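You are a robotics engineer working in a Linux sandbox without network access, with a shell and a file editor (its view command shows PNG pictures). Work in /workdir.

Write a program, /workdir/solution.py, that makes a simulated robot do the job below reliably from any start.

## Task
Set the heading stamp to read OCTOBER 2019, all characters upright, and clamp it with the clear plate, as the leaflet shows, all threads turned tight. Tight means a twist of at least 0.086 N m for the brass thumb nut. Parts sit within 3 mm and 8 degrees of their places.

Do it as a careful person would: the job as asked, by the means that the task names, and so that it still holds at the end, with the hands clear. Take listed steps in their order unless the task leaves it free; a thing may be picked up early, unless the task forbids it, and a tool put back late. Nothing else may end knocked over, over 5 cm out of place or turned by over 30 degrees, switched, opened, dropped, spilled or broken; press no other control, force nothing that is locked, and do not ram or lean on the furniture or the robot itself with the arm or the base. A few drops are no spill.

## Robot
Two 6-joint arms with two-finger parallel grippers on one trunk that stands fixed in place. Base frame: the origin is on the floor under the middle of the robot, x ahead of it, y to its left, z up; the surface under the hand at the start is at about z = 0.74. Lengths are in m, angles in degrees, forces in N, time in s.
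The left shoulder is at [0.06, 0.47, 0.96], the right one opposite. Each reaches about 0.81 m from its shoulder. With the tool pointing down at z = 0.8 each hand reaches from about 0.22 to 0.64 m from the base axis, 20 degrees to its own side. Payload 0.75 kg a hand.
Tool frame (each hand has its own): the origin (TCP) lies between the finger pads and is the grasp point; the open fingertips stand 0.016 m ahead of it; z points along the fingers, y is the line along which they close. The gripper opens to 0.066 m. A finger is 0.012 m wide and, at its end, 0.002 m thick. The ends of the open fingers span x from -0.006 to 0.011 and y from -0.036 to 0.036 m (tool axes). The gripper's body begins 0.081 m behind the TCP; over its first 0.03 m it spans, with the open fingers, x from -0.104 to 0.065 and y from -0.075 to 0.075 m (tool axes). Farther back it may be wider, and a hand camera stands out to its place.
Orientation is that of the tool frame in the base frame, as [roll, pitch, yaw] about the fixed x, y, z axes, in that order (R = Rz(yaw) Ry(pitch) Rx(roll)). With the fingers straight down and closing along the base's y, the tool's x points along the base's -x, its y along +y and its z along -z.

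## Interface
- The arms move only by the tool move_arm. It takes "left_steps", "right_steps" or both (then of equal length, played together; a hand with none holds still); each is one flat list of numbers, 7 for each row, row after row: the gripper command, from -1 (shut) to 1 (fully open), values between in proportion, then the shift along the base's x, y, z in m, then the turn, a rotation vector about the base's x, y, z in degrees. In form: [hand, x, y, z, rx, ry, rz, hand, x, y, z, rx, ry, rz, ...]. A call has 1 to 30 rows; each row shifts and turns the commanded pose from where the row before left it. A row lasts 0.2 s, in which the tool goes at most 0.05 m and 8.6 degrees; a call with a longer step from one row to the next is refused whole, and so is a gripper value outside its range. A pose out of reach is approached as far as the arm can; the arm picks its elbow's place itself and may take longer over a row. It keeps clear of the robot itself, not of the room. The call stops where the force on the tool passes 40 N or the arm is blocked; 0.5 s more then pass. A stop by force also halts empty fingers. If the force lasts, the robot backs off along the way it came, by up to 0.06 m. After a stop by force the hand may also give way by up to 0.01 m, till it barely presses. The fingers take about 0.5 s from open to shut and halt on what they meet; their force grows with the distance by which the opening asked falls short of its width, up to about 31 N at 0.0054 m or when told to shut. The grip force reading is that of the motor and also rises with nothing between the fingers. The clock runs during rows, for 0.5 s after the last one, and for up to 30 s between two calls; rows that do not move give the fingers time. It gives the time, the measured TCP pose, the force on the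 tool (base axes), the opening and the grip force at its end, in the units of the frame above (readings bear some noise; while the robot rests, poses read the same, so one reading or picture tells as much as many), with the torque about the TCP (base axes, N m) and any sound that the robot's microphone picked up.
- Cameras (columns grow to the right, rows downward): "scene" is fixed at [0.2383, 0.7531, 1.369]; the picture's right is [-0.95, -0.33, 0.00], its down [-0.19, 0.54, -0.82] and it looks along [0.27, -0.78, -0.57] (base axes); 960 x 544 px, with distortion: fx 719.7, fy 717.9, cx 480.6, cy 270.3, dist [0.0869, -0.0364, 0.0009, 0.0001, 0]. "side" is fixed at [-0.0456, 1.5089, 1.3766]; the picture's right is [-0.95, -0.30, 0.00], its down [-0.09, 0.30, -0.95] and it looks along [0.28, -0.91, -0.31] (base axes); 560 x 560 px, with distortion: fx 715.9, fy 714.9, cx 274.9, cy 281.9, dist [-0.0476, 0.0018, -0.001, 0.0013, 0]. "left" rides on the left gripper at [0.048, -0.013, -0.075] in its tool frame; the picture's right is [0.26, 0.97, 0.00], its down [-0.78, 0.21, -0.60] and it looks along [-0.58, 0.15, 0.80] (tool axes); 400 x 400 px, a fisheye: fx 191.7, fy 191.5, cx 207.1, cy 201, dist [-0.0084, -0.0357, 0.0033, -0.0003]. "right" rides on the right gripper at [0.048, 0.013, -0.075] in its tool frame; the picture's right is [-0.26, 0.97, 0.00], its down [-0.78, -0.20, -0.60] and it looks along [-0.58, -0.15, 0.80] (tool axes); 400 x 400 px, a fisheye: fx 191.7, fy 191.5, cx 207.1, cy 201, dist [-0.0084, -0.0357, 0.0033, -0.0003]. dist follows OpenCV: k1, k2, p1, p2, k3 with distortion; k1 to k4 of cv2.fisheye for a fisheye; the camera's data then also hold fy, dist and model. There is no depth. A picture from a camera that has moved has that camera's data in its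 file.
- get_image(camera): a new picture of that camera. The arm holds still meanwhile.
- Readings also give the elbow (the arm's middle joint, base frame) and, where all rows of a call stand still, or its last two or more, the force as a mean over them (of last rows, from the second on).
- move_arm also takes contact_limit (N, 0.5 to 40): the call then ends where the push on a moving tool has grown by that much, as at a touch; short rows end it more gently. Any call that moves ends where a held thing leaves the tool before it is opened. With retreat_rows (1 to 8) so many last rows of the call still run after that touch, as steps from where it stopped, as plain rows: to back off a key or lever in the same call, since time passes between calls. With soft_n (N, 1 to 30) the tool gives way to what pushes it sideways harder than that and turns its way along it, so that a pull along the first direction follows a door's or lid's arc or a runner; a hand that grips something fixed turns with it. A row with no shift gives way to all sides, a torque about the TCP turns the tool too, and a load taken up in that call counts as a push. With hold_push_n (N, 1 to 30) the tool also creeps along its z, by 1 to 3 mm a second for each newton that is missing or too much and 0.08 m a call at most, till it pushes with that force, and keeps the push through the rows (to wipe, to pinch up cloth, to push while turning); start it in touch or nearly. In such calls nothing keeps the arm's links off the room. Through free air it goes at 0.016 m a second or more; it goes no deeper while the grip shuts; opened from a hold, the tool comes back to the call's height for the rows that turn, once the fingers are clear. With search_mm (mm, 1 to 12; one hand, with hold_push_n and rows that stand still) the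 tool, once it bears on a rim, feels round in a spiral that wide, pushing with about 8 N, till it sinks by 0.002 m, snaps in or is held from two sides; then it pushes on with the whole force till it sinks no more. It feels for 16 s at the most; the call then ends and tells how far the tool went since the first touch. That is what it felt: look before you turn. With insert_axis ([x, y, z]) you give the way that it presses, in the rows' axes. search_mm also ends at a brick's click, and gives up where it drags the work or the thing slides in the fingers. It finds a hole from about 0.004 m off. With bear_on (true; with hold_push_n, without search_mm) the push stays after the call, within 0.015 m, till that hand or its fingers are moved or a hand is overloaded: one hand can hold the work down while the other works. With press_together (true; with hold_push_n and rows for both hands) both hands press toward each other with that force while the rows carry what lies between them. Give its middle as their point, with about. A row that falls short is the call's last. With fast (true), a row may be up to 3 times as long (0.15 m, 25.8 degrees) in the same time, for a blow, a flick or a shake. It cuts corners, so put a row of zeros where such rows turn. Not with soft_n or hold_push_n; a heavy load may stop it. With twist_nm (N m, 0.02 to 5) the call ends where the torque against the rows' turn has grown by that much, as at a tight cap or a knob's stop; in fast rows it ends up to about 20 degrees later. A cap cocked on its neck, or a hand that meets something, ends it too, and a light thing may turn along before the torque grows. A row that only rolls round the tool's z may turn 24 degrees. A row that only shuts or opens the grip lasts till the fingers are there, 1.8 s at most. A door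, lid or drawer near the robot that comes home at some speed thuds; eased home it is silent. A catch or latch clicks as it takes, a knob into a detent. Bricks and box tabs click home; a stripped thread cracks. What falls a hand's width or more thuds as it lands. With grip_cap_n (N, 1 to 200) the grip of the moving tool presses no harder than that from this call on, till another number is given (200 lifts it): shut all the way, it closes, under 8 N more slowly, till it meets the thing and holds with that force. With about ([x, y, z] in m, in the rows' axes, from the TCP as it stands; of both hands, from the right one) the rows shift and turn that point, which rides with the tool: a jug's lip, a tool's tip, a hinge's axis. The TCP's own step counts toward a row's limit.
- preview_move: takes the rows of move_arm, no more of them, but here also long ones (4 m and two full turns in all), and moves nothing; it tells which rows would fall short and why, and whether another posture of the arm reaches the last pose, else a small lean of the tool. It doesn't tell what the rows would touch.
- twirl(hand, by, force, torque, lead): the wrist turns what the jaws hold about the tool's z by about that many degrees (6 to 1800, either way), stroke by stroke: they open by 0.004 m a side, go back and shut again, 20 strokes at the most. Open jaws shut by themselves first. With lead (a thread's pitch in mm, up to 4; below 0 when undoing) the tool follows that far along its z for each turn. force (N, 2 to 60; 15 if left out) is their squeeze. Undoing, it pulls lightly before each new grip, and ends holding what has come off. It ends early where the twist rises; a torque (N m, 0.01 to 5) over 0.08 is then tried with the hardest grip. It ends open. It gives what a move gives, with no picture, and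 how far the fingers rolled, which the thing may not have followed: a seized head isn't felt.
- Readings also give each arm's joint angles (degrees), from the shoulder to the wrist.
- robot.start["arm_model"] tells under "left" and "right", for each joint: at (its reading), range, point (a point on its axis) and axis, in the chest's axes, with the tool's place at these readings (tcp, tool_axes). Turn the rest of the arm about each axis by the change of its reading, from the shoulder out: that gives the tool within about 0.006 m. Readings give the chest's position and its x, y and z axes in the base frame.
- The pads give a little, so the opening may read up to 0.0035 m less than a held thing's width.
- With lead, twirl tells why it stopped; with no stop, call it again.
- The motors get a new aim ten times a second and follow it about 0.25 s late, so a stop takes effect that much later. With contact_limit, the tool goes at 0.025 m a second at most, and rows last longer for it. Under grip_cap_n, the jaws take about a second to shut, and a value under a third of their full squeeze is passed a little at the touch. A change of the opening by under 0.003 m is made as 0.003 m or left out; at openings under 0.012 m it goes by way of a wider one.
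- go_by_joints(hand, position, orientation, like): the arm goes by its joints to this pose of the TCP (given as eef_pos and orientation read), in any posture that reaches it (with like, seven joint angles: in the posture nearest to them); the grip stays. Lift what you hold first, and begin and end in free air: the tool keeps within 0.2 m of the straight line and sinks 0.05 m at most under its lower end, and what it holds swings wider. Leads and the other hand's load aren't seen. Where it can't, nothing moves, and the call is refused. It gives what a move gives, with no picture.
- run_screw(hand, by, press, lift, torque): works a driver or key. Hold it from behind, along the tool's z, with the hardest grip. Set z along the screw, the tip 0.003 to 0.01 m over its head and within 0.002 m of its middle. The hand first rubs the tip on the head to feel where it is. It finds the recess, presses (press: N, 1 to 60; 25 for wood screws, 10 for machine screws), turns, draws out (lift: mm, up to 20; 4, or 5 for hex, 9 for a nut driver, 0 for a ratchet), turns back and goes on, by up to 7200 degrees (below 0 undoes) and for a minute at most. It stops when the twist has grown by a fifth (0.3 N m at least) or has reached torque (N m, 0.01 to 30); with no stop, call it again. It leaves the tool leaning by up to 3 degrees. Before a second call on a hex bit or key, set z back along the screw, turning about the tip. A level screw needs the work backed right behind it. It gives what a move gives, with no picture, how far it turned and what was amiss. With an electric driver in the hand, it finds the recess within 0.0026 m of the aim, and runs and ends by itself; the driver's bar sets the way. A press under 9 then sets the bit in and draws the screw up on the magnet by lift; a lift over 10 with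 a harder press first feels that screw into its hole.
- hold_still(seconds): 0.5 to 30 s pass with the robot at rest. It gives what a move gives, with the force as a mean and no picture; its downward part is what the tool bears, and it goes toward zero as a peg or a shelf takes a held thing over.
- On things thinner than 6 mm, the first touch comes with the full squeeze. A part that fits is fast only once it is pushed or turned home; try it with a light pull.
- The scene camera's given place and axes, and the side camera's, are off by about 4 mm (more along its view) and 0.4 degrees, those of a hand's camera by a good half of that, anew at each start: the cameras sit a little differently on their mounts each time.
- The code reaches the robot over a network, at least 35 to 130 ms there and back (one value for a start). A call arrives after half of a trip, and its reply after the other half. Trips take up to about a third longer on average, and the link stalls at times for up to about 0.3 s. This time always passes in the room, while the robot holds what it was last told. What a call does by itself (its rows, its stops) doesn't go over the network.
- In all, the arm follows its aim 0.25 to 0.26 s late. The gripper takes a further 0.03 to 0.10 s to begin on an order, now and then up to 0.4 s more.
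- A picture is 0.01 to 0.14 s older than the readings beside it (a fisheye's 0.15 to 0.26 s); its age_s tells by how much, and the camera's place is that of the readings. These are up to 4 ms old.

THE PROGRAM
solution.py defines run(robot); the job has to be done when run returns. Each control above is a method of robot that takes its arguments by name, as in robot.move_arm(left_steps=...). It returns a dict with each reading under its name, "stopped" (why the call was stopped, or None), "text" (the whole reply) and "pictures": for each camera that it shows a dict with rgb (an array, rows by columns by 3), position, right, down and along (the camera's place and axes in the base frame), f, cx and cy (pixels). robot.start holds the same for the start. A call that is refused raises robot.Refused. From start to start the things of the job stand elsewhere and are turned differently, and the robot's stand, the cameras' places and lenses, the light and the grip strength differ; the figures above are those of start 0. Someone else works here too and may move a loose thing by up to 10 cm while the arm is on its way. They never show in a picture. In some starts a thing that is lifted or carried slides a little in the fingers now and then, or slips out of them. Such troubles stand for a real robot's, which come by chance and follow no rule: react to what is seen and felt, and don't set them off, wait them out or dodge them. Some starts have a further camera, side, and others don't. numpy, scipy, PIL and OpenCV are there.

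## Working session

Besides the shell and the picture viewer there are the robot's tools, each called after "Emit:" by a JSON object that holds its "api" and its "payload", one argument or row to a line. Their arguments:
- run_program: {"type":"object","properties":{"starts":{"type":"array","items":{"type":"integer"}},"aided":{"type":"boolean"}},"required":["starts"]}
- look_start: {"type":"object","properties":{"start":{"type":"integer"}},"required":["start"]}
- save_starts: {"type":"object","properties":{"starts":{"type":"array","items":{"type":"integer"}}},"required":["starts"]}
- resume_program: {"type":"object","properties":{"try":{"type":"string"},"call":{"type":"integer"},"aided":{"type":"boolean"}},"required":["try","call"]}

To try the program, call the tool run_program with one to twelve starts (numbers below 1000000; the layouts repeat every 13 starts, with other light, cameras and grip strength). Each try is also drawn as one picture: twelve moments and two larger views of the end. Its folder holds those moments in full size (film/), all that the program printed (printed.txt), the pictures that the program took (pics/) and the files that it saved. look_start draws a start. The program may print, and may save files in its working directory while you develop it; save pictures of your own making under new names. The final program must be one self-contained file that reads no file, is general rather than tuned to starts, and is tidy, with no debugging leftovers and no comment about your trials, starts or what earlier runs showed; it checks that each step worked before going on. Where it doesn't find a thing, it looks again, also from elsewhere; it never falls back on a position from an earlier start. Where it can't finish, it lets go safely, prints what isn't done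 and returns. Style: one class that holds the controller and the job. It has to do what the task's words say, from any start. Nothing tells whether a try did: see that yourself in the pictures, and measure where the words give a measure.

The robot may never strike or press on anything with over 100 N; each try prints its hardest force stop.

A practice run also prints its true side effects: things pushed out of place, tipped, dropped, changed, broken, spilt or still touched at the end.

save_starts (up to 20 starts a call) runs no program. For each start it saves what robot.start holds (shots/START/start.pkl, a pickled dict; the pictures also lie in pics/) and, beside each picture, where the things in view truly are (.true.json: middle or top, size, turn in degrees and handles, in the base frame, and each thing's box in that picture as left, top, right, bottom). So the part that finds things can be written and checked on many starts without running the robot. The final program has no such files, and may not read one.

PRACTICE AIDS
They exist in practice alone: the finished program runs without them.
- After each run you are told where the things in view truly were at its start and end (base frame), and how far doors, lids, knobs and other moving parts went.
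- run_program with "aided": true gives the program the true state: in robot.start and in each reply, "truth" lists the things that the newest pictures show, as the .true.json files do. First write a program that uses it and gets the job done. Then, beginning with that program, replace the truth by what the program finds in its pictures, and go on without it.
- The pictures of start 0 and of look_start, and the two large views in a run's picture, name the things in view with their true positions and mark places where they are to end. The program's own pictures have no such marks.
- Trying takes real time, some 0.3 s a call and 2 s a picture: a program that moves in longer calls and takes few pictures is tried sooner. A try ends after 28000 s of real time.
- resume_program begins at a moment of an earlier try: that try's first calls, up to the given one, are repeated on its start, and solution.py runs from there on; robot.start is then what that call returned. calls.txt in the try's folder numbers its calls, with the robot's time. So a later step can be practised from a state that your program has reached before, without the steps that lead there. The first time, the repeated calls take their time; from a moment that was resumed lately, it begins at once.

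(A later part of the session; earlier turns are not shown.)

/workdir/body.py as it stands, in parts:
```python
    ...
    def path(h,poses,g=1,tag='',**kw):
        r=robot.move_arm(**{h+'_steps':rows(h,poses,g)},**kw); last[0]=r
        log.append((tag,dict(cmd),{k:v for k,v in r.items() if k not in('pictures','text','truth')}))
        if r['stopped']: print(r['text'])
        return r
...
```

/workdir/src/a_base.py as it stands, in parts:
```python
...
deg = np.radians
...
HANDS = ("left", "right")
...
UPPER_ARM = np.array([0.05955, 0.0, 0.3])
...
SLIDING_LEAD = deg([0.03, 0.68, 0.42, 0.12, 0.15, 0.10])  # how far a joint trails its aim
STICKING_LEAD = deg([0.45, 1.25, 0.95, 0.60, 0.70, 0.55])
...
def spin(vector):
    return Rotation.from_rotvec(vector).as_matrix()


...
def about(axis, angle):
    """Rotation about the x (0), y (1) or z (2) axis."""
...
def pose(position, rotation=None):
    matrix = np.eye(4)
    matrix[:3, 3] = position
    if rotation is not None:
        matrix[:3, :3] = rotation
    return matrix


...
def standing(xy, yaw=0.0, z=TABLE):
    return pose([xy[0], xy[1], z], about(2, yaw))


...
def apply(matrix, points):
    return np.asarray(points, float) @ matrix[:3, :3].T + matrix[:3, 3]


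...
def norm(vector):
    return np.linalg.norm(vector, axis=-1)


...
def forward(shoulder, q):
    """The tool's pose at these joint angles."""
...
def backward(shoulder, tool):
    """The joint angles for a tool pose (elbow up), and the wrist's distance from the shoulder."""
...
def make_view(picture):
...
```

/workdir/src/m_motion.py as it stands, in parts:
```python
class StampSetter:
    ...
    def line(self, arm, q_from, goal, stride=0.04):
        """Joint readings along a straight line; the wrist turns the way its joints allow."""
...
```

```bash
cd /workdir; cat src/m_motion.py; cat src/dev_collect.py
```

```text
class StampSetter:
    """Drives the two arms and does the job."""

    def __init__(self, robot):
        self.robot = robot
        start = robot.start
        self.arms = {}
        for hand in HANDS:
            shoulder = np.array(start["arm_model"][hand]["point"][1]) + np.round(start["chest position"], 3)
            self.arms[hand] = SimpleNamespace(
                name=hand, shoulder=shoulder, lead=np.zeros(6), offsets=np.zeros(6),
                opening=FULL_OPENING)
        self.take_readings(start)

    # ------------------------------------------------------------ moving

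    def take_readings(self, reply):
        for hand, arm in self.arms.items():
            axes = Rotation.from_euler("xyz", reply[hand + "_orientation"], degrees=True).as_matrix()
            arm.read = pose(reply[hand + "_eef_pos"], axes)
            arm.q = backward(arm.shoulder, arm.read)[0]
            arm.width = reply[hand + "_gripper_width"]
        return reply

    def tool(self, arm):
        """The best estimate of where the tool truly is."""
        return forward(arm.shoulder, arm.q + arm.offsets)

    def joints_for(self, arm, tool):
        return backward(arm.shoulder, tool)[0] - arm.offsets

    def reaches(self, arm, tool):
        q, distance = backward(arm.shoulder, tool)
        return distance < WRIST_REACH and np.all(q > JOINT_LOW) and np.all(q < JOINT_HIGH)

    def follow(self, arm, path, stride=0.045, rest=0, touching=False, **options):
        """Runs through joint readings; each joint is aimed ahead by what its friction swallows."""
        aim, anchor, lead = arm.q + arm.lead, arm.q.copy(), arm.lead.copy()
        run = np.zeros(6)
        grip = float(np.clip(2 * arm.opening / FULL_OPENING - 1, -1, 1))
        rows = []
        for q in path:
            step = q - anchor
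            moves, sign = np.abs(step) > deg(0.07), np.sign(step)
            lead = np.where(moves, sign * np.clip(sign * lead, SLIDING_LEAD, STICKING_LEAD), lead)
            run = np.where(moves, np.where(run * step > 0, run, 0) + step, run)
            anchor = np.where(moves, q, anchor)
            before, after = forward(arm.shoulder, aim), forward(arm.shoulder, q + lead)
            shift, turn = after[:3, 3] - before[:3, 3], spin_of(after[:3, :3] @ before[:3, :3].T)
            count = int(max(norm(shift) / stride, norm(turn) / deg(8.4))) + 1
            rows += [[grip, *(shift / count), *np.degrees(turn / count)]] * count
            aim = q + lead
        rows += [[grip] + [0.0] * 6] * rest
        for first in range(0, len(rows), 30):
            steps = [float(value) for row in rows[first:first + 30] for value in row]
            reply = self.take_readings(self.robot.move_arm(**{arm.name + "_steps": steps}, **options))
            if reply["stopped"]:
                arm.lead = np.zeros(6)
                return False
        arm.lead = aim - arm.q
        if not touching:
            arm.lead = np.where(np.abs(run) > deg(2.5), np.sign(run) * SLIDING_LEAD,
                                np.clip(arm.lead, -STICKING_LEAD, STICKING_LEAD))
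        return True

    def line(self, arm, q_from, goal, stride=0.04):
        """Joint readings along a straight line; the wrist turns the way its joints allow."""
        q_to = self.joints_for(arm, goal)
        start = forward(arm.shoulder, q_from + arm.offsets)
        turn = max(np.abs(q_to - q_from)[3:].max(), norm(spin_of(goal[:3, :3] @ start[:3, :3].T)))
        count = int(max(norm(goal[:3, 3] - start[:3, 3]) / stride, turn / deg(7.5))) + 1
        path = []
        for share in np.arange(1, count + 1) / count:
            q = q_from + share * (q_to - q_from)
            tool = forward(arm.shoulder, q + arm.offsets)
            tool[:3, 3] = start[:3, 3] + share * (goal[:3, 3] - start[:3, 3])
            straight, distance = backward(arm.shoulder, tool)
            usable = distance < WRIST_REACH + 0.003 and abs(straight[5] - q[5]) < 1.0
            path.append(straight - arm.offsets if usable else q)
        return path

    def move(self, arm, *goals, stride=0.04, **options):
        path = [arm.q]
        for goal in goals:
            path += self.line(arm, path[-1], goal, stride)
        return self.follow(arm, path[1:], **options)

    def settle(self, arm, goal, side=0.001, height=0.002, turn=deg(1.0), tip=(0, 0, 0.016), tries=10):
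        """Corrects until a point of the tool rests where the goal puts it.

        Joints break loose in jumps, so small errors are taken out by as few of them as will do.
        """
        limits = np.array([side, side, height, turn])

        def error_at(q):
            tool = forward(arm.shoulder, q + arm.offsets)
            miss = about(2, -arm.q[0]) @ (apply(goal, tip) - apply(tool, tip))
            return np.r_[miss, spin_of(goal[:3, :3] @ tool[:3, :3].T)[2]]

        for attempt in range(tries):
            error = error_at(arm.q)
            lean = norm(np.cross(goal[:3, 2], self.tool(arm)[:3, 2]))
            if np.all(np.abs(error) < limits) and (lean < deg(1.5) or attempt > 1):
                return True
            if norm(error[:2]) > 0.005 or abs(error[2]) > 0.005 or lean > deg(1.5) and attempt < 2:
                self.move(arm, goal)
                continue
            joints = [4, 3, 1, 5]
            effect = np.array([(error - error_at(arm.q + 1e-4 * np.eye(6)[j])) / 1e-4 for j in joints]).T
            step = np.zeros(4)
            for k in (2, 0, 1, 3):
                left = error[k] - effect[k] @ step
                if abs(left) > 0.9 * limits[k]:
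                    step[k] = np.clip(0.85 * left / effect[k, k], -deg(3), deg(3))
            q = arm.q.copy()
            q[joints] += step
            self.follow(arm, [q])
        return bool(np.all(np.abs(error_at(arm.q)) < limits))

    def set_opening(self, arm, opening, **options):
        arm.opening = opening
        grip = float(np.clip(2 * opening / FULL_OPENING - 1, -1, 1))
        self.take_readings(self.robot.move_arm(**{arm.name + "_steps": [grip] + [0.0] * 6}, **options))

    def travel(self, arm, goal, level=0.84):
        """Up to a safe level, across and down."""
        here = self.tool(arm)
        if norm(goal[:2, 3] - here[:2, 3]) < 0.01 and norm(spin_of(goal[:3, :3] @ here[:3, :3].T)) < 0.1:
            return self.move(arm, goal)
        stops = [shifted(p, UP * (level - p[2, 3])) for p in (here, goal) if p[2, 3] < level - 0.004]
        return self.move(arm, *stops, goal)

    def park(self, arm):
        self.travel(arm, pose([0.33, arm.shoulder[1] * 0.95, 0.98], pointing(0)))

    def look_pose(self, arm, target, distance, heading=None):
        """A tool pose from which the hand camera sees the target clear of the fingers."""
        outward = bearing(target - arm.shoulder)
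        for lean in deg(np.arange(0, 61, 4)):
            axes = pointing(outward if heading is None else heading, lean)
            tool = pose(target - axes @ [0.048 - 0.18 * distance, 0, distance - 0.075], axes)
            if self.reaches(arm, tool):
                return tool
        return None

import pickle
def run(robot):
    s=StampSetter(robot); shots=[]; things={}
    calls=[];stats=[];f0=s.follow
    def follow(arm,path,**k):
        q0,l0=arm.q.copy(),arm.lead.copy(); r=f0(arm,path,**k); calls.append((arm.name,q0,l0,path,arm.q.copy(),arm.lead.copy())); return r
    s.follow=follow
    def note(r):
        for t in r.get('truth',[]) if isinstance(r.get('truth'),list) else r.get('truth',{}).get('things',[]): things[(t['name'],round(t['centre'][0],2),round(t['centre'][1],2))]=t
    note(robot.start)
    def shot(cam,tag):
        r=robot.get_image(camera=cam); note(r)
        a=s.arms.get(cam)
        shots.append(dict(tag=tag,cam=cam,pic=r['pictures'][cam],read=a and a.read,q=a and a.q,width=a and a.width,lead=a and a.lead))
    for a in s.arms.values(): s.park(a)
    shot('scene','scene')
    rng=np.random.default_rng(int(robot.start['left_eef_pos'][0]*1e4))
    for a,ys in ((s.arms['left'],(.32,.1)),(s.arms['right'],(-.44,-.22,-.02))):
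        for k,y in enumerate(ys):
            for x in (.31,.48,.65)[::1-2*(k%2)]:
                T=s.look_pose(a,np.array([x,y,TABLE+.02]),.23,0.) if x<.4 else s.look_pose(a,np.array([x,y,TABLE+.02]),.23)
                s.travel(a,T); shot(a.name,'survey')
        todo=[t for t in list(things.values()) if min(s.arms.values(),key=lambda b:norm(np.array(t['centre'][:2])-b.shoulder[:2])) is a]
        while todo:
            t=min(todo,key=lambda t:norm(np.array(t['centre'])-s.tool(a)[:3,3])); todo.remove(t)
            c=np.array([*t['centre'][:2],.773])
            for rep in range(4 if 'frame' in t['name'] else 2 if 'plate' in t['name'] or t['foot_top_z'][1]<.76 else 1):
                T=None
                for k in range(5):
                    if T is None or T[2,2]>-.9: T=s.look_pose(a,c,.14,bearing(c-a.shoulder)+rng.uniform(-1.6,1.6)*(k<4))
                if T is None: continue
                s.travel(a,T); e0=s.tool(a)[:3,3]-T[:3,3]
                if rep==0:
                    n0=len(calls); ok=s.settle(a,T,.0006,.0015,deg(.6),tries=12); stats.append(len(calls)-n0)
                    if not ok: print('unsettled',np.round((s.tool(a)[:3,3]-T[:3,3])*1e3,1))
                shot(a.name,t['name'])
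        s.park(a)
    print(stats); pickle.dump(calls,open('calls.pkl','wb'))
    pickle.dump((shots,list(things.values()),{h:a.shoulder for h,a in s.arms.items()}),open('log.pkl','wb'))
```

View /workdir/start0/pics/000_scene.png

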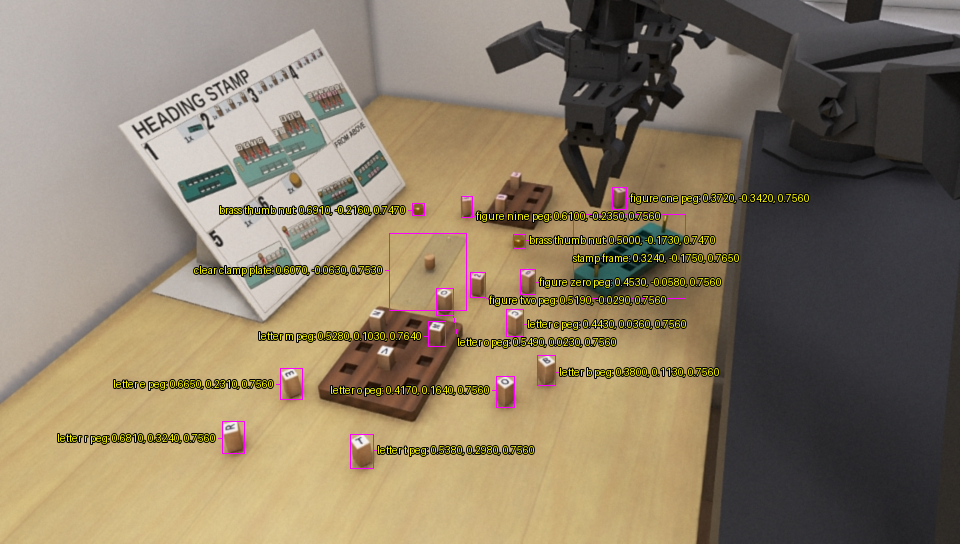

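```bash
cd /workdir; cat > load.py <<'E'
import pickle,glob,sys,numpy as np
sys.path.insert(0,'/workdir/src')
from a_base import *
RUNS=sorted(glob.glob('/workdir/runs/00[67]_start*'))
def load(r):
    shots,things,sh=pickle.load(open(r+'/log.pkl','rb'))
    for s in shots: s['view']=make_view(s['pic'])
    return shots,things,sh
E
python -c "
from load import *
shots,things,sh=load(RUNS[2])
print(RUNS[2],len(shots))
for t in things: print(t)
print({k:v for k,v in shots[3]['pic'].items() if k!='rgb'})
print([s['tag'] for s in shots])
"; ls runs/007_start13; cat runs/007_start13/printed.txt
```

```text
/workdir/runs/007_start13 44
{'name': 'stamp frame', 'centre': [0.324, -0.175, 0.765], 'size': [0.196, 0.066, 0.05], 'yaw': -116.0, 'tilt': 0, 'foot_top_z': [0.74, 0.79]}
{'name': 'letter o peg', 'centre': [0.549, 0.023, 0.756], 'size': [0.016, 0.016, 0.033], 'yaw': -18.0, 'tilt': 0, 'foot_top_z': [0.74, 0.773]}
{'name': 'letter c peg', 'centre': [0.443, 0.036, 0.756], 'size': [0.016, 0.016, 0.033], 'yaw': 69.0, 'tilt': 0, 'foot_top_z': [0.74, 0.773]}
{'name': 'letter t peg', 'centre': [0.538, 0.298, 0.756], 'size': [0.016, 0.016, 0.033], 'yaw': -125.0, 'tilt': 0, 'foot_top_z': [0.74, 0.773]}
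{'name': 'letter o peg', 'centre': [0.417, 0.164, 0.756], 'size': [0.016, 0.016, 0.033], 'yaw': -120.0, 'tilt': 0, 'foot_top_z': [0.74, 0.773]}
{'name': 'letter b peg', 'centre': [0.38, 0.113, 0.756], 'size': [0.016, 0.016, 0.033], 'yaw': -128.0, 'tilt': 0, 'foot_top_z': [0.74, 0.773]}
{'name': 'letter e peg', 'centre': [0.665, 0.231, 0.756], 'size': [0.016, 0.016, 0.033], 'yaw': 143.0, 'tilt': 0, 'foot_top_z': [0.74, 0.773]}
{'name': 'letter r peg', 'centre': [0.681, 0.324, 0.756], 'size': [0.016, 0.016, 0.033], 'yaw': -52.0, 'tilt': 0, 'foot_top_z': [0.74, 0.773]}
{'name': 'figure two peg', 'centre': [0.519, -0.029, 0.756], 'size': [0.016, 0.016, 0.033], 'yaw': -91.0, 'tilt': 0, 'foot_top_z': [0.74, 0.773]}
{'name': 'figure zero peg', 'centre': [0.453, -0.058, 0.756], 'size': [0.016, 0.016, 0.033], 'yaw': 158.0, 'tilt': 0, 'foot_top_z': [0.74, 0.773]}
{'name': 'figure one peg', 'centre': [0.372, -0.342, 0.756], 'size': [0.016, 0.016, 0.033], 'yaw': 42.0, 'tilt': 0, 'foot_top_z': [0.74, 0.773]}
{'name': 'figure nine peg', 'centre': [0.61, -0.235, 0.756], 'size': [0.016, 0.016, 0.033], 'yaw': 119.0, 'tilt': 0, 'foot_top_z': [0.74, 0.773]}
{'name': 'clear clamp plate', 'centre': [0.607, -0.063, 0.753], 'size': [0.19, 0.056, 0.026], 'yaw': 92.0, 'tilt': 0, 'foot_top_z': [0.74, 0.766]}
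{'name': 'brass thumb nut', 'centre': [0.5, -0.173, 0.747], 'size': [0.019, 0.018, 0.014], 'yaw': -3.0, 'tilt': 0, 'foot_top_z': [0.74, 0.754]}
{'name': 'brass thumb nut', 'centre': [0.691, -0.216, 0.747], 'size': [0.019, 0.018, 0.014], 'yaw': 139.0, 'tilt': 0, 'foot_top_z': [0.74, 0.754]}
{'name': 'figure eight peg', 'centre': [0.551, -0.243, 0.764], 'size': [0.016, 0.016, 0.033], 'yaw': -90.0, 'tilt': 0, 'foot_top_z': [0.748, 0.781]}
{'name': 'figure three peg', 'centre': [0.551, -0.327, 0.764], 'size': [0.016, 0.016, 0.033], 'yaw': 180.0, 'tilt': 0, 'foot_top_z': [0.748, 0.781]}
{'name': 'letter v peg', 'centre': [0.57, 0.166, 0.764], 'size': [0.016, 0.016, 0.033], 'yaw': 0.0, 'tilt': 0, 'foot_top_z': [0.748, 0.781]}
{'name': 'letter n peg', 'centre': [0.612, 0.103, 0.764], 'size': [0.016, 0.016, 0.033], 'yaw': -90.0, 'tilt': 0, 'foot_top_z': [0.748, 0.781]}
{'name': 'letter m peg', 'centre': [0.528, 0.103, 0.764], 'size': [0.016, 0.016, 0.033], 'yaw': -90.0, 'tilt': 0, 'foot_top_z': [0.748, 0.781]}
{'name': 'figure peg holder', 'centre': [0.53, -0.285, 0.749], 'size': [0.126, 0.084, 0.018], 'yaw': -90.0, 'tilt': 0, 'foot_top_z': [0.74, 0.758]}
{'position': array([0.5753, 0.3263, 0.9754]), 'right': array([-0.0098,  0.9994, -0.0347]), 'down': array([0.7182, 0.0311, 0.6951]), 'along': array([ 0.6957, -0.0181, -0.7181]), 'f': 191.7, 'cx': 207.1, 'cy': 201.0, 'fy': 191.5, 'dist': array([-0.0084, -0.0357,  0.0033, -0.0003]), 'model': 'fisheye', 'age_s': 0.189}
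['scene', 'survey', 'survey', 'survey', 'survey', 'survey', 'survey', 'letter b peg', 'letter o peg', 'letter m peg', 'letter n peg', 'letter v peg', 'letter e peg', 'letter r peg', 'letter t peg', 'letter o peg', 'letter c peg', 'survey', 'survey', 'survey', 'survey', 'survey', 'survey', 'survey', 'survey', 'survey', 'clear clamp plate', 'clear clamp plate', 'figure two peg', 'figure zero peg', 'brass thumb nut', 'brass thumb nut', 'figure eight peg', 'figure nine peg', 'brass thumb nut', 'brass thumb nut', 'figure three peg', 'figure peg holder', 'figure peg holder', 'figure one peg', 'stamp frame', 'stamp frame', 'stamp frame', 'stamp frame']
calls.pkl
calls.txt
film
film.png
log.pkl
pics
printed.txt
solution.py
unsettled [ 0.7 -1.7  9.4]
unsettled [ 2.  -0.8  8.6]
unsettled [ 0.1 -1.1 -0.3]
[7, 3, 3, 12, 2, 4, 12, 3, 2, 9, 1, 9, 11, 1, 3, 12, 9, 3, 3, 2, 4]
```

```bash
cd /workdir; cat > t1.py <<'E'
from load import *
for r in RUNS:
    shots,things,sh=load(r)
    f=[t for t in things if 'frame' in t['name']][0]; p=[t for t in things if 'plate' in t['name']][0]
    F=standing(f['centre'],deg(f['yaw']))
    st=apply(F,[[.085,0,0],[-.085,0,0]])
    d=[[round(norm((s-sh[h])[:2]),2) for h in HANDS] for s in st]
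    print(r[-7:],f['centre'][:2],f['yaw'],np.array(d).tolist(),'plate',p['centre'][:2],p['yaw'],[round(float(norm((np.array(p['centre'])-sh[h])[:2])),2) for h in HANDS])
E
python t1.py
cat > t2.py <<'E'
from load import *
W=np.full((4*470,4*330,3),255,np.uint8)
for k,r in enumerate(RUNS):
    shots,things,sh=load(r)
    im=np.full((470,330,3),255,np.uint8)
    P=lambda p:(int((p[0]-.15)*500),int((.42-p[1])*490))
    for h in HANDS: cv2.circle(im,P(sh[h]),int(.595*495),(200,200,255),1)
    for t in things:
        F=standing(t['centre'],deg(t['yaw'])); s=np.array(t['size'])/2
        c=apply(F,np.array([[1,1,0],[1,-1,0],[-1,-1,0],[-1,1,0]])*s)
        n=t['name']; col=(0,150,150) if 'frame' in n else (150,150,255) if 'plate' in n else (200,160,0) if 'nut' in n else (90,50,20) if 'holder' in n else (0,0,0)
        cv2.polylines(im,[np.array([P(q) for q in c])],True,col,1)
        if 'peg' in n and 'holder' not in n: cv2.putText(im,n.split()[1][:3],P(c[0]),0,.35,(255,0,0),1)
    cv2.putText(im,r[-7:],(5,15),0,.5,(0,0,0),1)
    cv2.rectangle(im,(0,0),(329,469),(0,0,0),1)
    W[k//4*470:k//4*470+470,k%4*330:k%4*330+330]=im
cv2.imwrite('view/lay.png',W[...,::-1])
E
python t2.py
```

```text
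_start1 [0.519, -0.138] 6.0 [[0.81, 0.64], [0.72, 0.49]] plate [0.314, 0.108] 97.0 [0.44, 0.63]
_start4 [0.414, -0.106] 51.0 [[0.65, 0.59], [0.71, 0.42]] plate [0.623, -0.146] -95.0 [0.83, 0.65]
start13 [0.324, -0.175] -116.0 [[0.76, 0.31], [0.64, 0.48]] plate [0.607, -0.063] 92.0 [0.76, 0.68]
start15 [0.48, -0.02] -90.0 [[0.71, 0.56], [0.58, 0.68]] plate [0.609, -0.046] -69.0 [0.75, 0.69]
start16 [0.368, -0.105] 172.0 [[0.61, 0.44], [0.71, 0.53]] plate [0.579, -0.017] 75.0 [0.71, 0.69]
start18 [0.482, -0.125] -90.0 [[0.8, 0.5], [0.66, 0.6]] plate [0.358, -0.131] -71.0 [0.67, 0.45]
start19 [0.419, -0.084] -17.0 [[0.73, 0.57], [0.6, 0.5]] plate [0.575, -0.054] -95.0 [0.73, 0.66]
start20 [0.505, -0.109] -92.0 [[0.8, 0.52], [0.67, 0.63]] plate [0.595, -0.12] -90.0 [0.8, 0.64]
start21 [0.435, -0.097] -8.0 [[0.74, 0.58], [0.63, 0.48]] plate [0.593, -0.153] -90.0 [0.82, 0.62]
start22 [0.411, -0.089] 11.0 [[0.7, 0.59], [0.63, 0.45]] plate [0.568, -0.055] -86.0 [0.73, 0.66]
start23 [0.494, -0.018] -88.0 [[0.72, 0.57], [0.59, 0.69]] plate [0.637, 0.092] -90.0 [0.69, 0.81]
start24 [0.405, -0.11] -39.0 [[0.76, 0.51], [0.6, 0.5]] plate [0.652, -0.17] -91.0 [0.87, 0.66]
start25 [0.367, -0.054] -117.0 [[0.66, 0.43], [0.57, 0.6]] plate [0.58, -0.015] -88.0 [0.71, 0.69]
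```

View /workdir/view/lay.png

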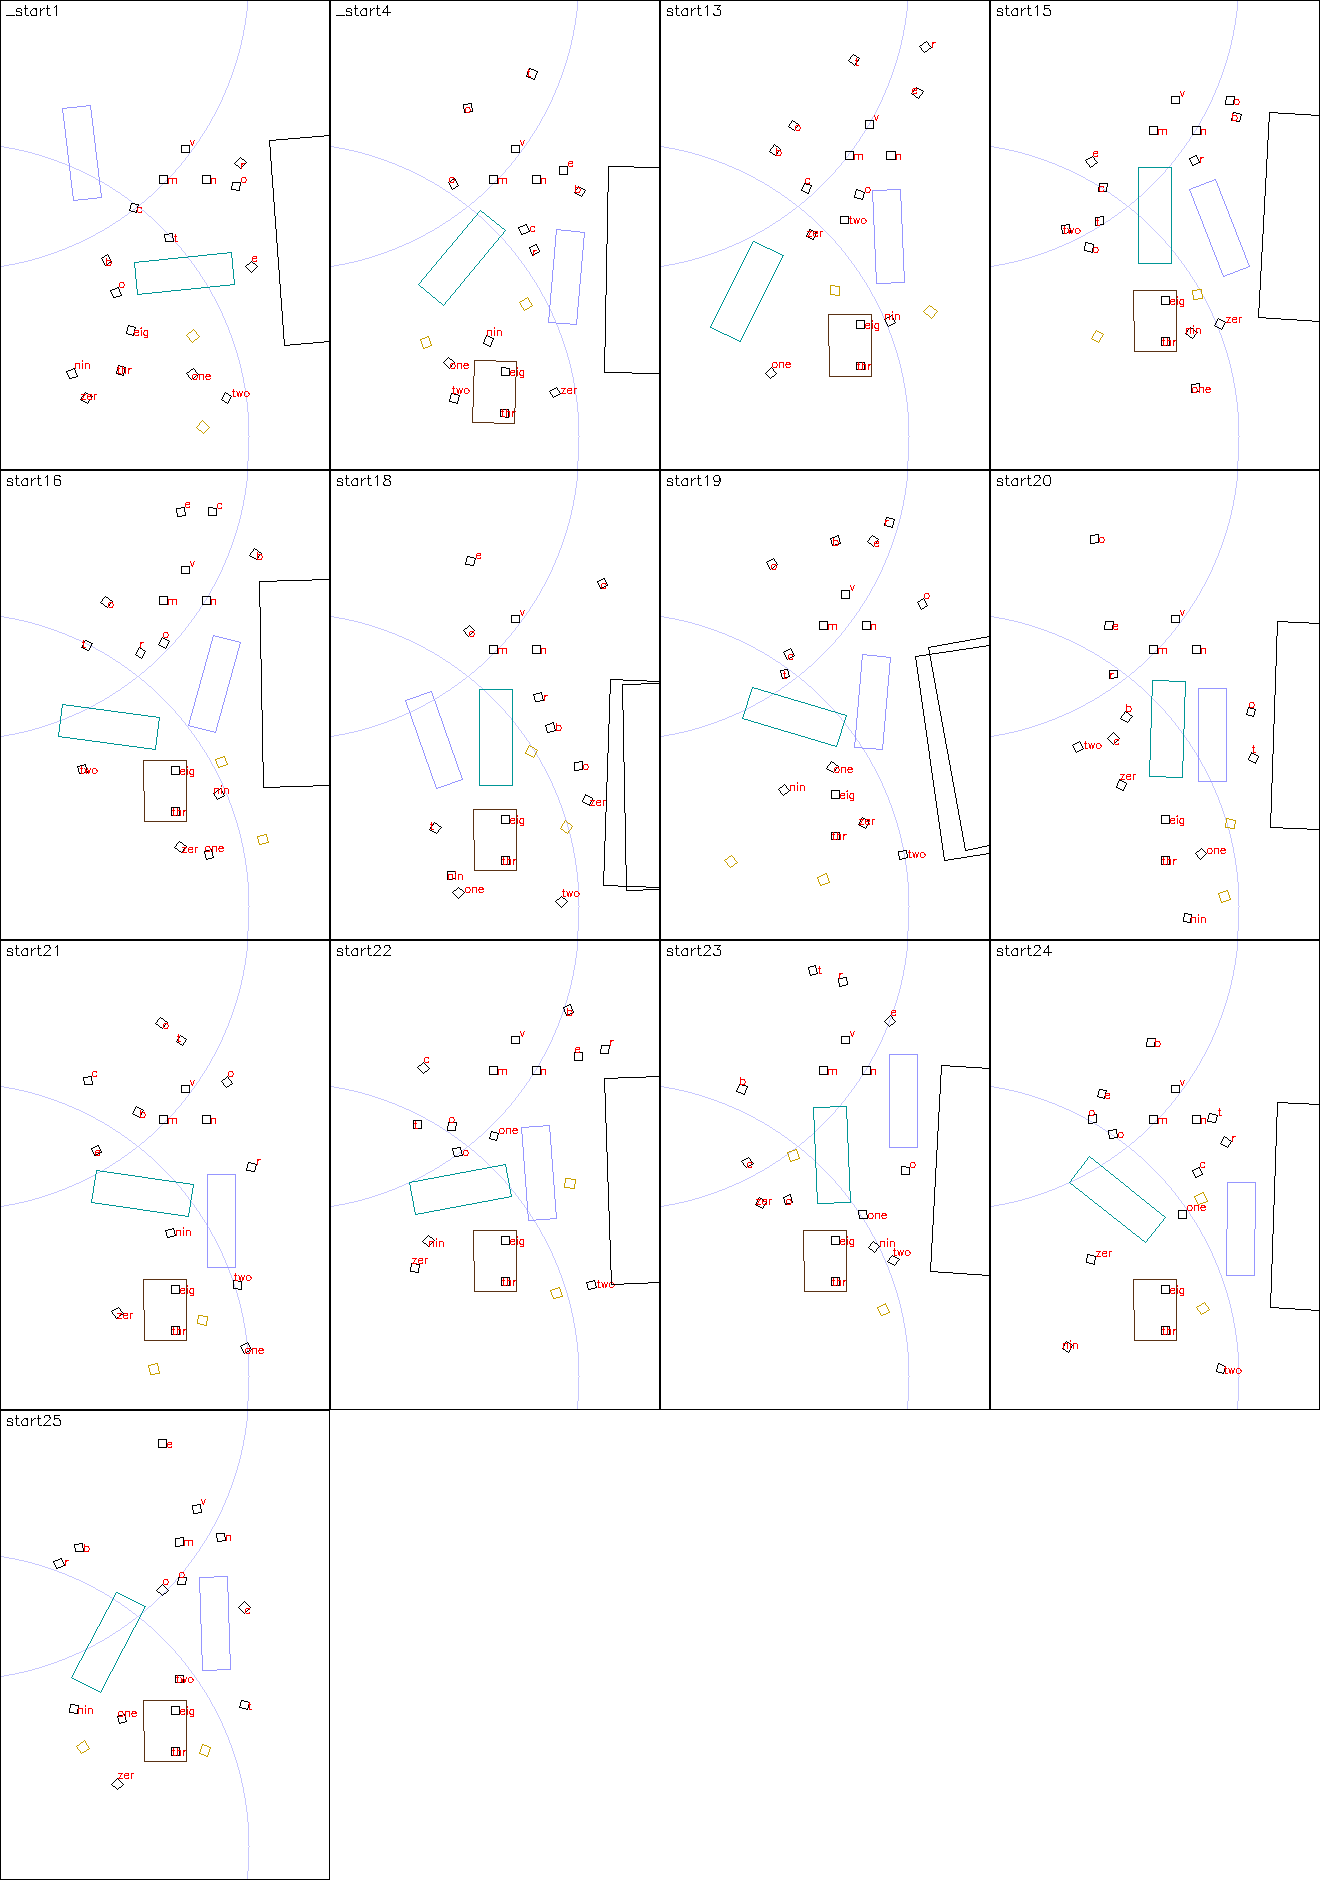

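```bash
cd /workdir; head -c 1500 runs/007_start13/calls.txt; cat > plot.py <<'E'
import numpy as np,cv2
def panel(series,title='',size=(420,300),xl=None,yl=None):
    W,H=size; im=np.full((H,W,3),255,np.uint8)
    X=np.concatenate([np.asarray(s[0],float) for s in series]);Y=np.concatenate([np.asarray(s[1],float) for s in series])
    xl=xl or (np.percentile(X,.2),np.percentile(X,99.8)); yl=yl or (np.percentile(Y,.2),np.percentile(Y,99.8))
    f=lambda x,y:(int(40+(x-xl[0])/(xl[1]-xl[0]+1e-12)*(W-50)),int(H-20-(y-yl[0])/(yl[1]-yl[0]+1e-12)*(H-40)))
    for k in range(5):
        x=xl[0]+(xl[1]-xl[0])*k/4;y=yl[0]+(yl[1]-yl[0])*k/4
        cv2.line(im,f(x,yl[0]),f(x,yl[1]),(225,)*3);cv2.line(im,f(xl[0],y),f(xl[1],y),(225,)*3)
        cv2.putText(im,'%.3g'%x,(f(x,0)[0]-14,H-5),0,.35,(0,0,0));cv2.putText(im,'%.3g'%y,(1,f(0,y)[1]+3),0,.35,(0,0,0))
    cols=[(220,0,0),(0,0,230),(0,150,0),(200,120,0),(150,0,150),(0,150,150),(90,90,90),(0,0,0)]
    for i,s in enumerate(series):
        p=[f(np.clip(x,-1e3,1e3),np.clip(y,-1e3,1e3)) for x,y in zip(s[0],s[1])]
        for q in p: cv2.circle(im,q,1,cols[i%8],-1)
        if len(s)>2: cv2.polylines(im,[np.array(p)],False,cols[i%8])
    cv2.putText(im,title,(45,13),0,.45,(0,0,0)); return im
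def sheet(ims,n,name):
    ims=[np.clip(i,0,255).astype(np.uint8) for i in ims]
    while len(ims)%n: ims.append(np.zeros_like(ims[0]))
    cv2.imwrite('/workdir/view/'+name+'.png',np.vstack([np.hstack(ims[i:i+n]) for i in range(0,len(ims),n)])[...,::-1])
E
cat > fr1.py <<'E'
from load import *
from plot import *
def recon(r):
    calls=pickle.load(open(r+'/calls.pkl','rb')); sh={'left':np.array([.06,.47,.96]),'right':np.array([.06,-.47,.96])}
    sh=pickle.load(open(r+'/log.pkl','rb'))[2]
    A={};out=[]
    for h,q0,l0,path,q1,l1 in calls:
        if h not in A: A[h]=forward(sh[h],q0)
        aim,anchor,lead=q0+l0,q0.copy(),l0.copy()
        seq=[backward(sh[h],A[h])[0]];md=0
        for q in path:
            step=q-anchor; moves,sign=np.abs(step)>deg(.07),np.sign(step)
            lead=np.where(moves,sign*np.clip(sign*lead,SLIDING_LEAD,STICKING_LEAD),lead); anchor=np.where(moves,q,anchor)
            b,a=forward(sh[h],aim),forward(sh[h],q+lead)
            A[h]=pose(A[h][:3,3]+a[:3,3]-b[:3,3],a[:3,:3]@b[:3,:3].T@A[h][:3,:3]); aim=q+lead
            qq,d=backward(sh[h],A[h]); seq.append(qq); md=max(md,d)
        out.append(dict(h=h,q0=q0,q1=q1,seq=np.array(seq),md=md,goal=path[-1]))
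    return out
if __name__=='__main__':
  ims=[]
  for r in RUNS[2:4]:
    o=[c for c in recon(r) if c['h']=='right']
    for j in range(6):
        e=np.degrees([c['seq'][-1][j]-c['q1'][j] for c in o])
        ims.append(panel([(np.arange(len(e)),e,1)],'j%d'%j))
    print(np.round([c['md'] for c in o],3))
  sheet(ims,3,'p')
E
python fr1.py
```

```text
1 2.4 s move_arm
2 4.5 s move_arm
3 4.6 s get_image
4 6.0 s move_arm
5 6.0 s get_image
6 7.7 s move_arm
7 7.7 s get_image
8 9.1 s move_arm
9 9.1 s get_image
10 10.9 s move_arm
11 11.0 s get_image
12 12.3 s move_arm
13 12.4 s get_image
14 14.6 s move_arm
15 14.7 s get_image
16 16.7 s move_arm
17 17.4 s move_arm
18 18.2 s move_arm
19 18.9 s move_arm
20 19.7 s move_arm
21 20.5 s move_arm
22 21.2 s move_arm
23 22.0 s move_arm
24 22.0 s get_image
25 23.0 s move_arm
26 23.8 s move_arm
27 24.5 s move_arm
28 25.3 s move_arm
29 25.3 s get_image
30 26.7 s move_arm
31 27.5 s move_arm
32 28.2 s move_arm
33 29.0 s move_arm
34 29.0 s get_image
35 30.0 s move_arm
36 30.8 s move_arm
37 31.5 s move_arm
38 32.3 s move_arm
39 33.0 s move_arm
40 33.8 s move_arm
41 34.6 s move_arm
42 35.3 s move_arm
43 36.1 s move_arm
44 36.8 s move_arm
45 37.6 s move_arm
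46 38.5 s move_arm
47 39.2 s move_arm
48 39.3 s get_image
49 40.8 s move_arm
50 41.6 s move_arm
51 42.4 s move_arm
52 42.4 s get_image
53 45.0 s move_arm
54 45.7 s move_arm
55 46.5 s move_arm
56 47.2 s move_arm
57 48.0 s move_arm
58 48.1 s get_image
59 49.4 s move_arm
60 50.2 s move_arm
61 51.0 s move_arm
62 51.7 s move_arm
63 52.5 s move_arm
64 53.2 s move_arm
65 54.0 s move_arm
66 54.8 s move_arm
67 55.5 s move_arm
68 56.3 s move_arm
69 57.0 s move_arm
70 57.9 s move_arm
71 58.6 s move_arm
72 58.7 s get_image
73 62.3 s move_arm
74 63.0 s move_arm
75 63.8 s move_arm
76 64.5 s move_arm
77 64.6 s get_image
78 68.2 s move_arm
79 69.1 s move_arm
80[0.461 0.323 0.456 0.594 0.595 0.574 0.495 0.543 0.598 0.594 0.585 0.585
 0.585 0.595 0.592 0.593 0.593 0.593 0.593 0.593 0.593 0.593 0.593 0.594
 0.592 0.592 0.592 0.592 0.592 0.592 0.592 0.591 0.591 0.591 0.591 0.588
 0.54  0.55  0.558 0.555 0.557 0.555 0.592 0.592 0.59  0.589 0.589 0.589
 0.589 0.589 0.589 0.589 0.589 0.589 0.589 0.599 0.599 0.599 0.599 0.6
 0.6   0.599 0.6   0.6   0.6   0.599 0.599 0.542 0.542 0.542 0.538 0.525
 0.521 0.521 0.53  0.52  0.35  0.35  0.428 0.428 0.428 0.428 0.428 0.425
 0.424 0.417 0.399]
[0.473 0.323 0.458 0.595 0.593 0.573 0.495 0.542 0.596 0.592 0.592 0.592
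 0.592 0.591 0.592 0.592 0.592 0.592 0.591 0.592 0.592 0.592 0.594 0.6
 0.6   0.597 0.597 0.597 0.596 0.596 0.596 0.597 0.597 0.597 0.597 0.596
 0.595 0.589 0.598 0.593 0.563 0.563 0.563 0.563 0.564 0.564 0.563 0.563
 0.543 0.504 0.504 0.504 0.504 0.499 0.491 0.489 0.489 0.489 0.489 0.482
 0.382 0.382 0.382 0.382 0.399 0.502 0.504 0.504 0.504 0.504 0.504 0.504
 0.504 0.504 0.504 0.517 0.548 0.548 0.542 0.542 0.542 0.542 0.542 0.542
 0.542 0.59  0.59  0.59  0.59  0.59  0.59  0.59  0.59  0.59  0.59  0.59
 0.59  0.59  0.597 0.596 0.591 0.591 0.591 0.591 0.587 0.551 0.551 0.544
 0.51  0.51  0.51  0.51  0.51  0.51  0.51  0.544 0.54  0.54  0.54  0.51 ]
```

View /workdir/view/p.png

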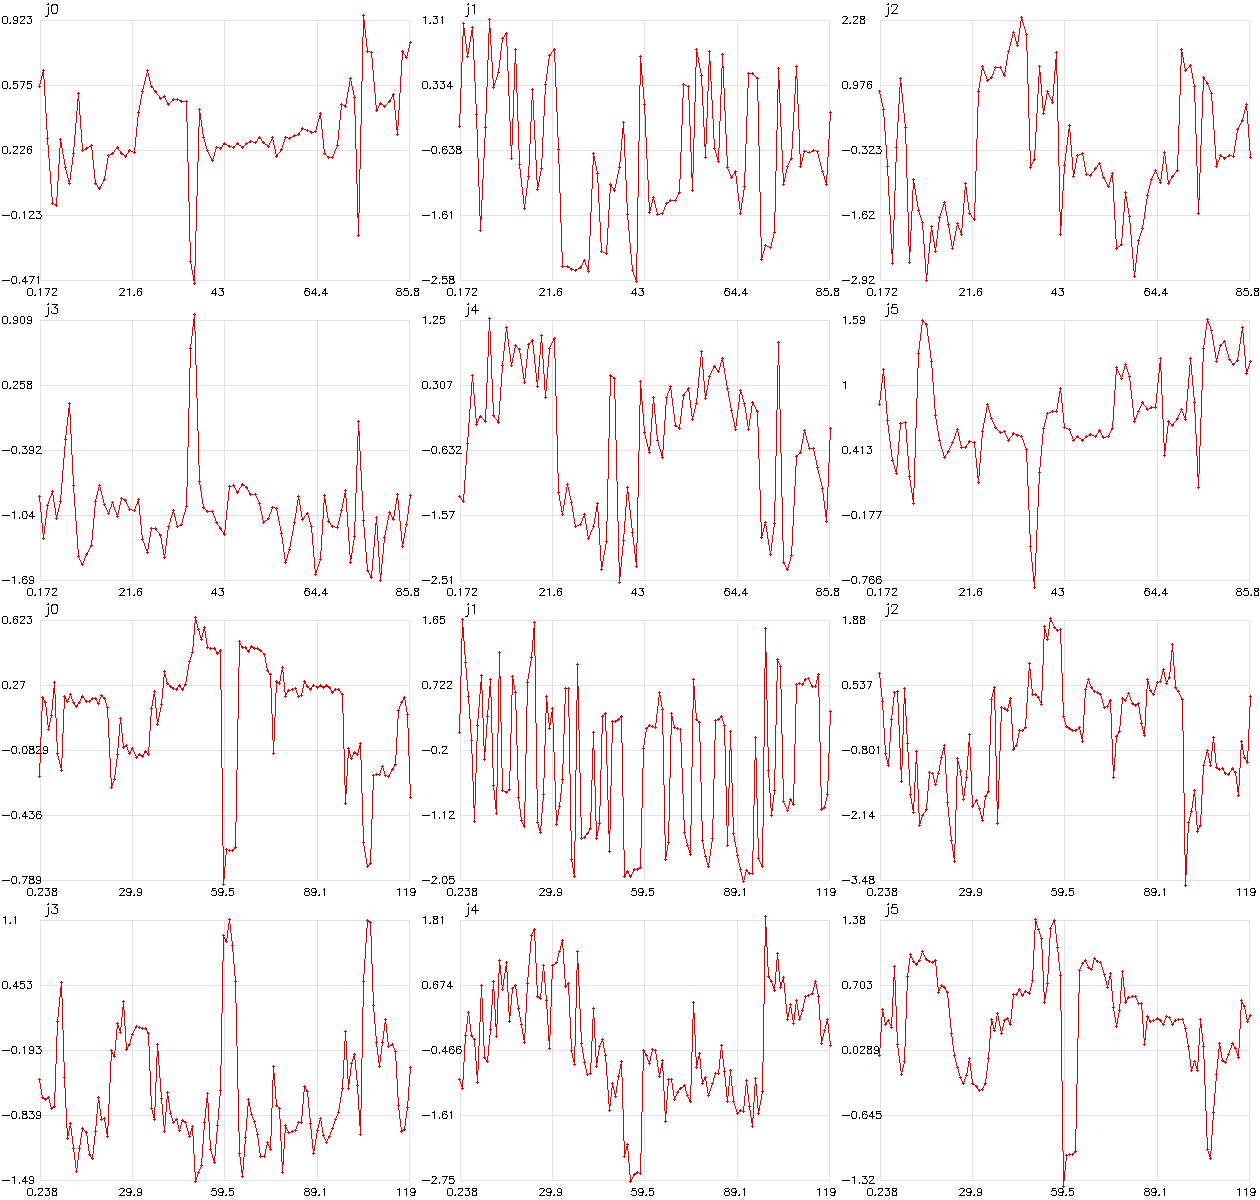

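```bash
cd /workdir; cat > fr2.py <<'E'
from load import *
from plot import *
def recon(r):
    calls=pickle.load(open(r+'/calls.pkl','rb'))
    sh=pickle.load(open(r+'/log.pkl','rb'))[2]
    A={};out=[];R0={}
    for h,q0,l0,path,q1,l1 in calls:
        if h not in A: A[h]=forward(sh[h],q0); R0[h]=A[h][:3,:3].copy()
        aim,anchor,lead=q0+l0,q0.copy(),l0.copy()
        seq=[A[h]]
        for q in path:
            step=q-anchor; moves,sign=np.abs(step)>deg(.07),np.sign(step)
            lead=np.where(moves,sign*np.clip(sign*lead,SLIDING_LEAD,STICKING_LEAD),lead); anchor=np.where(moves,q,anchor)
            b,a=forward(sh[h],aim),forward(sh[h],q+lead)
            A[h]=pose(A[h][:3,3]+a[:3,3]-b[:3,3],a[:3,:3]@b[:3,:3].T@A[h][:3,:3]); aim=q+lead
            seq.append(A[h])
        out.append(dict(h=h,q0=q0,q1=q1,seq=seq,sh=sh[h],goal=path[-1]))
    return out
def aimq(c,d,k=-1):
    T=c['seq'][k]; return backward(c['sh'],pose(T[:3,3]+d[:3],T[:3,:3]@spin(d[3:])))[0]
def grav(q):
    up=about(1,q[1]); fo=about(1,q[1]+q[2]); ha=fo@about(0,q[3])@about(1,q[4])
    return (up@UPPER_ARM)[0],fo[0,0],ha[0,0],(fo@about(0,q[3]))[2,1]*np.sin(q[4])
if __name__=='__main__':
  res=[]
  for r in RUNS[2:]:
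   for h in HANDS:
    o=[c for c in recon(r) if c['h']==h]
    z=np.zeros(6)
    for c in o:
        S=np.array([aimq(c,z,k) for k in range(len(c['seq']))]); c['S']=S
        run=np.zeros(6)
        for s in np.diff(S,axis=0): run=np.where(run*s>0,run,0)+s
        c['run']=run; c['e']=S[-1]-c['q1']; c['J']=np.array([(aimq(c,1e-5*np.eye(6)[i])-S[-1])/1e-5 for i in range(6)]).T
    rows=[];y=[]
    for c in o:
        if backward(c['sh'],c['seq'][-1])[1]>.592: continue
        for j in range(6):
            if abs(c['run'][j])>deg(3):
                x=np.zeros(6+6+3); x[:6]=-c['J'][j]; x[6+j]=np.sign(c['run'][j]); g=grav(c['q1'])
                if j==1: x[12]=g[0]*1.5/.3*.3+g[1]*.3+g[2]*.08
                if j==2: x[13]=g[1]*.3+g[2]*.08
                if j==4: x[14]=g[2]
                rows.append(x);y.append(c['e'][j])
    X=np.array(rows);y=np.array(y);p=np.linalg.lstsq(X,y,rcond=None)[0]
    print(r[-2:],h[0],np.round(p[:3]*1e3,1),np.round(np.degrees(p[3:6]),1),np.round(np.degrees(p[6:]),2),round(np.degrees(np.std(y-X@p)),2),len(y))
    res.append((o,p))
  pickle.dump(res,open('fr2.pkl','wb'))
E
python fr2.py
```

```text
13 l [ 0.7 -0.6  8.1] [ 0.7 -0.8  0.3] [-0.04  0.93  0.54  0.14  0.12  0.37 -2.12 -2.04 -0.97] 0.27 62
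13 r [-0.2 -0.6  8.4] [-1.  -0.7  0.2] [ 0.1   0.88  0.6   0.33  0.22  0.12 -2.49 -0.95  0.27] 0.28 80
15 l [ 1.6 -1.6  8. ] [ 0.9 -0.9 -0.1] [ 0.1   0.99  0.79  0.3   0.24  0.21 -1.38 -4.06  1.29] 0.32 68
15 r [-1.6  2.   8.2] [-0.7 -0.7 -0.1] [ 0.13  0.85  0.56  0.18  0.4   0.18 -2.09 -1.15 -1.39] 0.27 98
16 l [ 2.2 -1.5  7.1] [ 0.8 -1.   0.1] [-0.01  0.92  0.63  0.33  0.45  0.31 -1.73 -2.52 -0.81] 0.28 80
16 r [-0.5  0.7  8.5] [-0.9 -0.9  0. ] [ 0.05  0.95  0.53  0.04  0.27  0.32 -2.01 -1.31 -0.02] 0.26 81
18 l [-1.7 -0.9  7.4] [ 1.2 -0.5  0.1] [ 0.14  0.95  0.66  0.07  0.35  0.14 -1.83 -1.49 -1.61] 0.21 52
18 r [-0.7  1.2  5.9] [-0.3 -0.9 -0.1] [ 0.19  0.84  0.52  0.42  0.24  0.18 -2.08 -0.67 -0.2 ] 0.26 90
19 l [-1.5 -1.2  8.6] [ 1.1 -0.8  0.1] [-0.05  1.12  0.79  0.    0.37  0.26 -2.39 -1.24  1.2 ] 0.26 64
19 r [2.3 0.8 7.8] [-1.  -0.7  0. ] [ 0.01  0.91  0.54  0.33  0.27  0.29 -1.49 -2.   -0.37] 0.33 97
20 l [-1.2 -0.5  9.5] [ 1.2 -0.6  0.1] [ 0.02  0.9   0.87  0.14  0.28  0.19 -1.73 -2.    2.69] 0.27 56
20 r [2.  0.6 6.1] [-0.7 -1.1  0.2] [ 0.11  0.87  0.4   0.22  0.31  0.37 -1.86 -2.1  -0.21] 0.31 104
21 l [ 1.5 -2.  10.9] [ 1.1 -1.2  0.1] [ 0.06  0.83  0.65  0.24  0.23  0.32 -1.87 -3.33  1.45] 0.25 57
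21 r [0.3 0.  5.6] [-0.3 -0.9 -0.1] [ 0.07  1.    0.69 -0.03  0.35  0.22 -1.65 -2.04 -0.12] 0.26 81
22 l [ 1.2 -1.1  5.3] [ 0.6 -0.6  0.2] [-0.05  0.88  0.79 -0.24  0.18  0.19 -1.12 -2.4  -0.85] 0.65 74
22 r [-0.2 -0.9  8.3] [-0.8 -1.   0.1] [ 0.04  0.78  0.5   0.    0.26  0.33 -2.34 -1.54 -4.33] 0.22 75
23 l [-1.5 -0.3  5.4] [ 0.3 -0.8  1.2] [ 0.09  0.77  0.39 -0.21  0.28 -0.79 -2.02 -1.36 -6.  ] 0.71 60
23 r [-0.3  0.9  9.2] [-1.  -0.8  0. ] [ 0.08  0.88  0.53  0.28  0.39  0.28 -1.87 -1.75 -0.74] 0.19 102
24 l [ 0.5 -1.4  8.8] [ 0.8 -0.9  0.1] [ 0.04  0.8   0.4   0.31  0.19  0.29 -1.92 -1.48 -0.7 ] 0.17 61
24 r [ 0.5 -0.   7.8] [-0.7 -1.  -0.1] [ 0.04  0.92  0.73  0.32  0.45  0.26 -1.63 -2.9  -6.06] 0.2 85
25 l [-0.8 -0.2  7. ] [ 1.1 -0.3 -0. ] [-0.01  0.97  0.84  0.02  0.24  0.11 -1.68 -2.16 -0.75] 0.4 69
25 r [ 0.7 -0.   8. ] [-0.9 -0.5 -0. ] [ 0.11  0.96  0.63  0.34  0.27  0.33 -2.11 -1.59  0.4 ] 0.32 98
```

```bash
cd /workdir; cat > t3.py <<'E'
from load import *
from plot import *
shots,things,sh=load(RUNS[0])
sheet([s['view'].rgb for s in shots if s['tag']=='survey'],4,'p')
ims=[]
for r in RUNS:
    shots,things,sh=load(r)
    ims.append([s['view'].rgb for s in shots if s['tag']=='survey'][10])
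sheet(ims,4,'q')
E
python t3.py
```

```text
(no output)
```

```bash
cd /workdir; ls -la view/p.png view/q.png t3.py fr2.py load.py plot.py
```

```text
-rw-r--r-- 1 agent agent    2290 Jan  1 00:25 fr2.py
-rw-r--r-- 1 agent agent     291 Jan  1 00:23 load.py
-rw-r--r-- 1 agent agent    1420 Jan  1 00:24 plot.py
-rw-r--r-- 1 agent agent     274 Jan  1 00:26 t3.py
-rw-r--r-- 1 agent agent 2994082 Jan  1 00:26 view/p.png
-rw-r--r-- 1 agent agent 2907536 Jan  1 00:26 view/q.png
```

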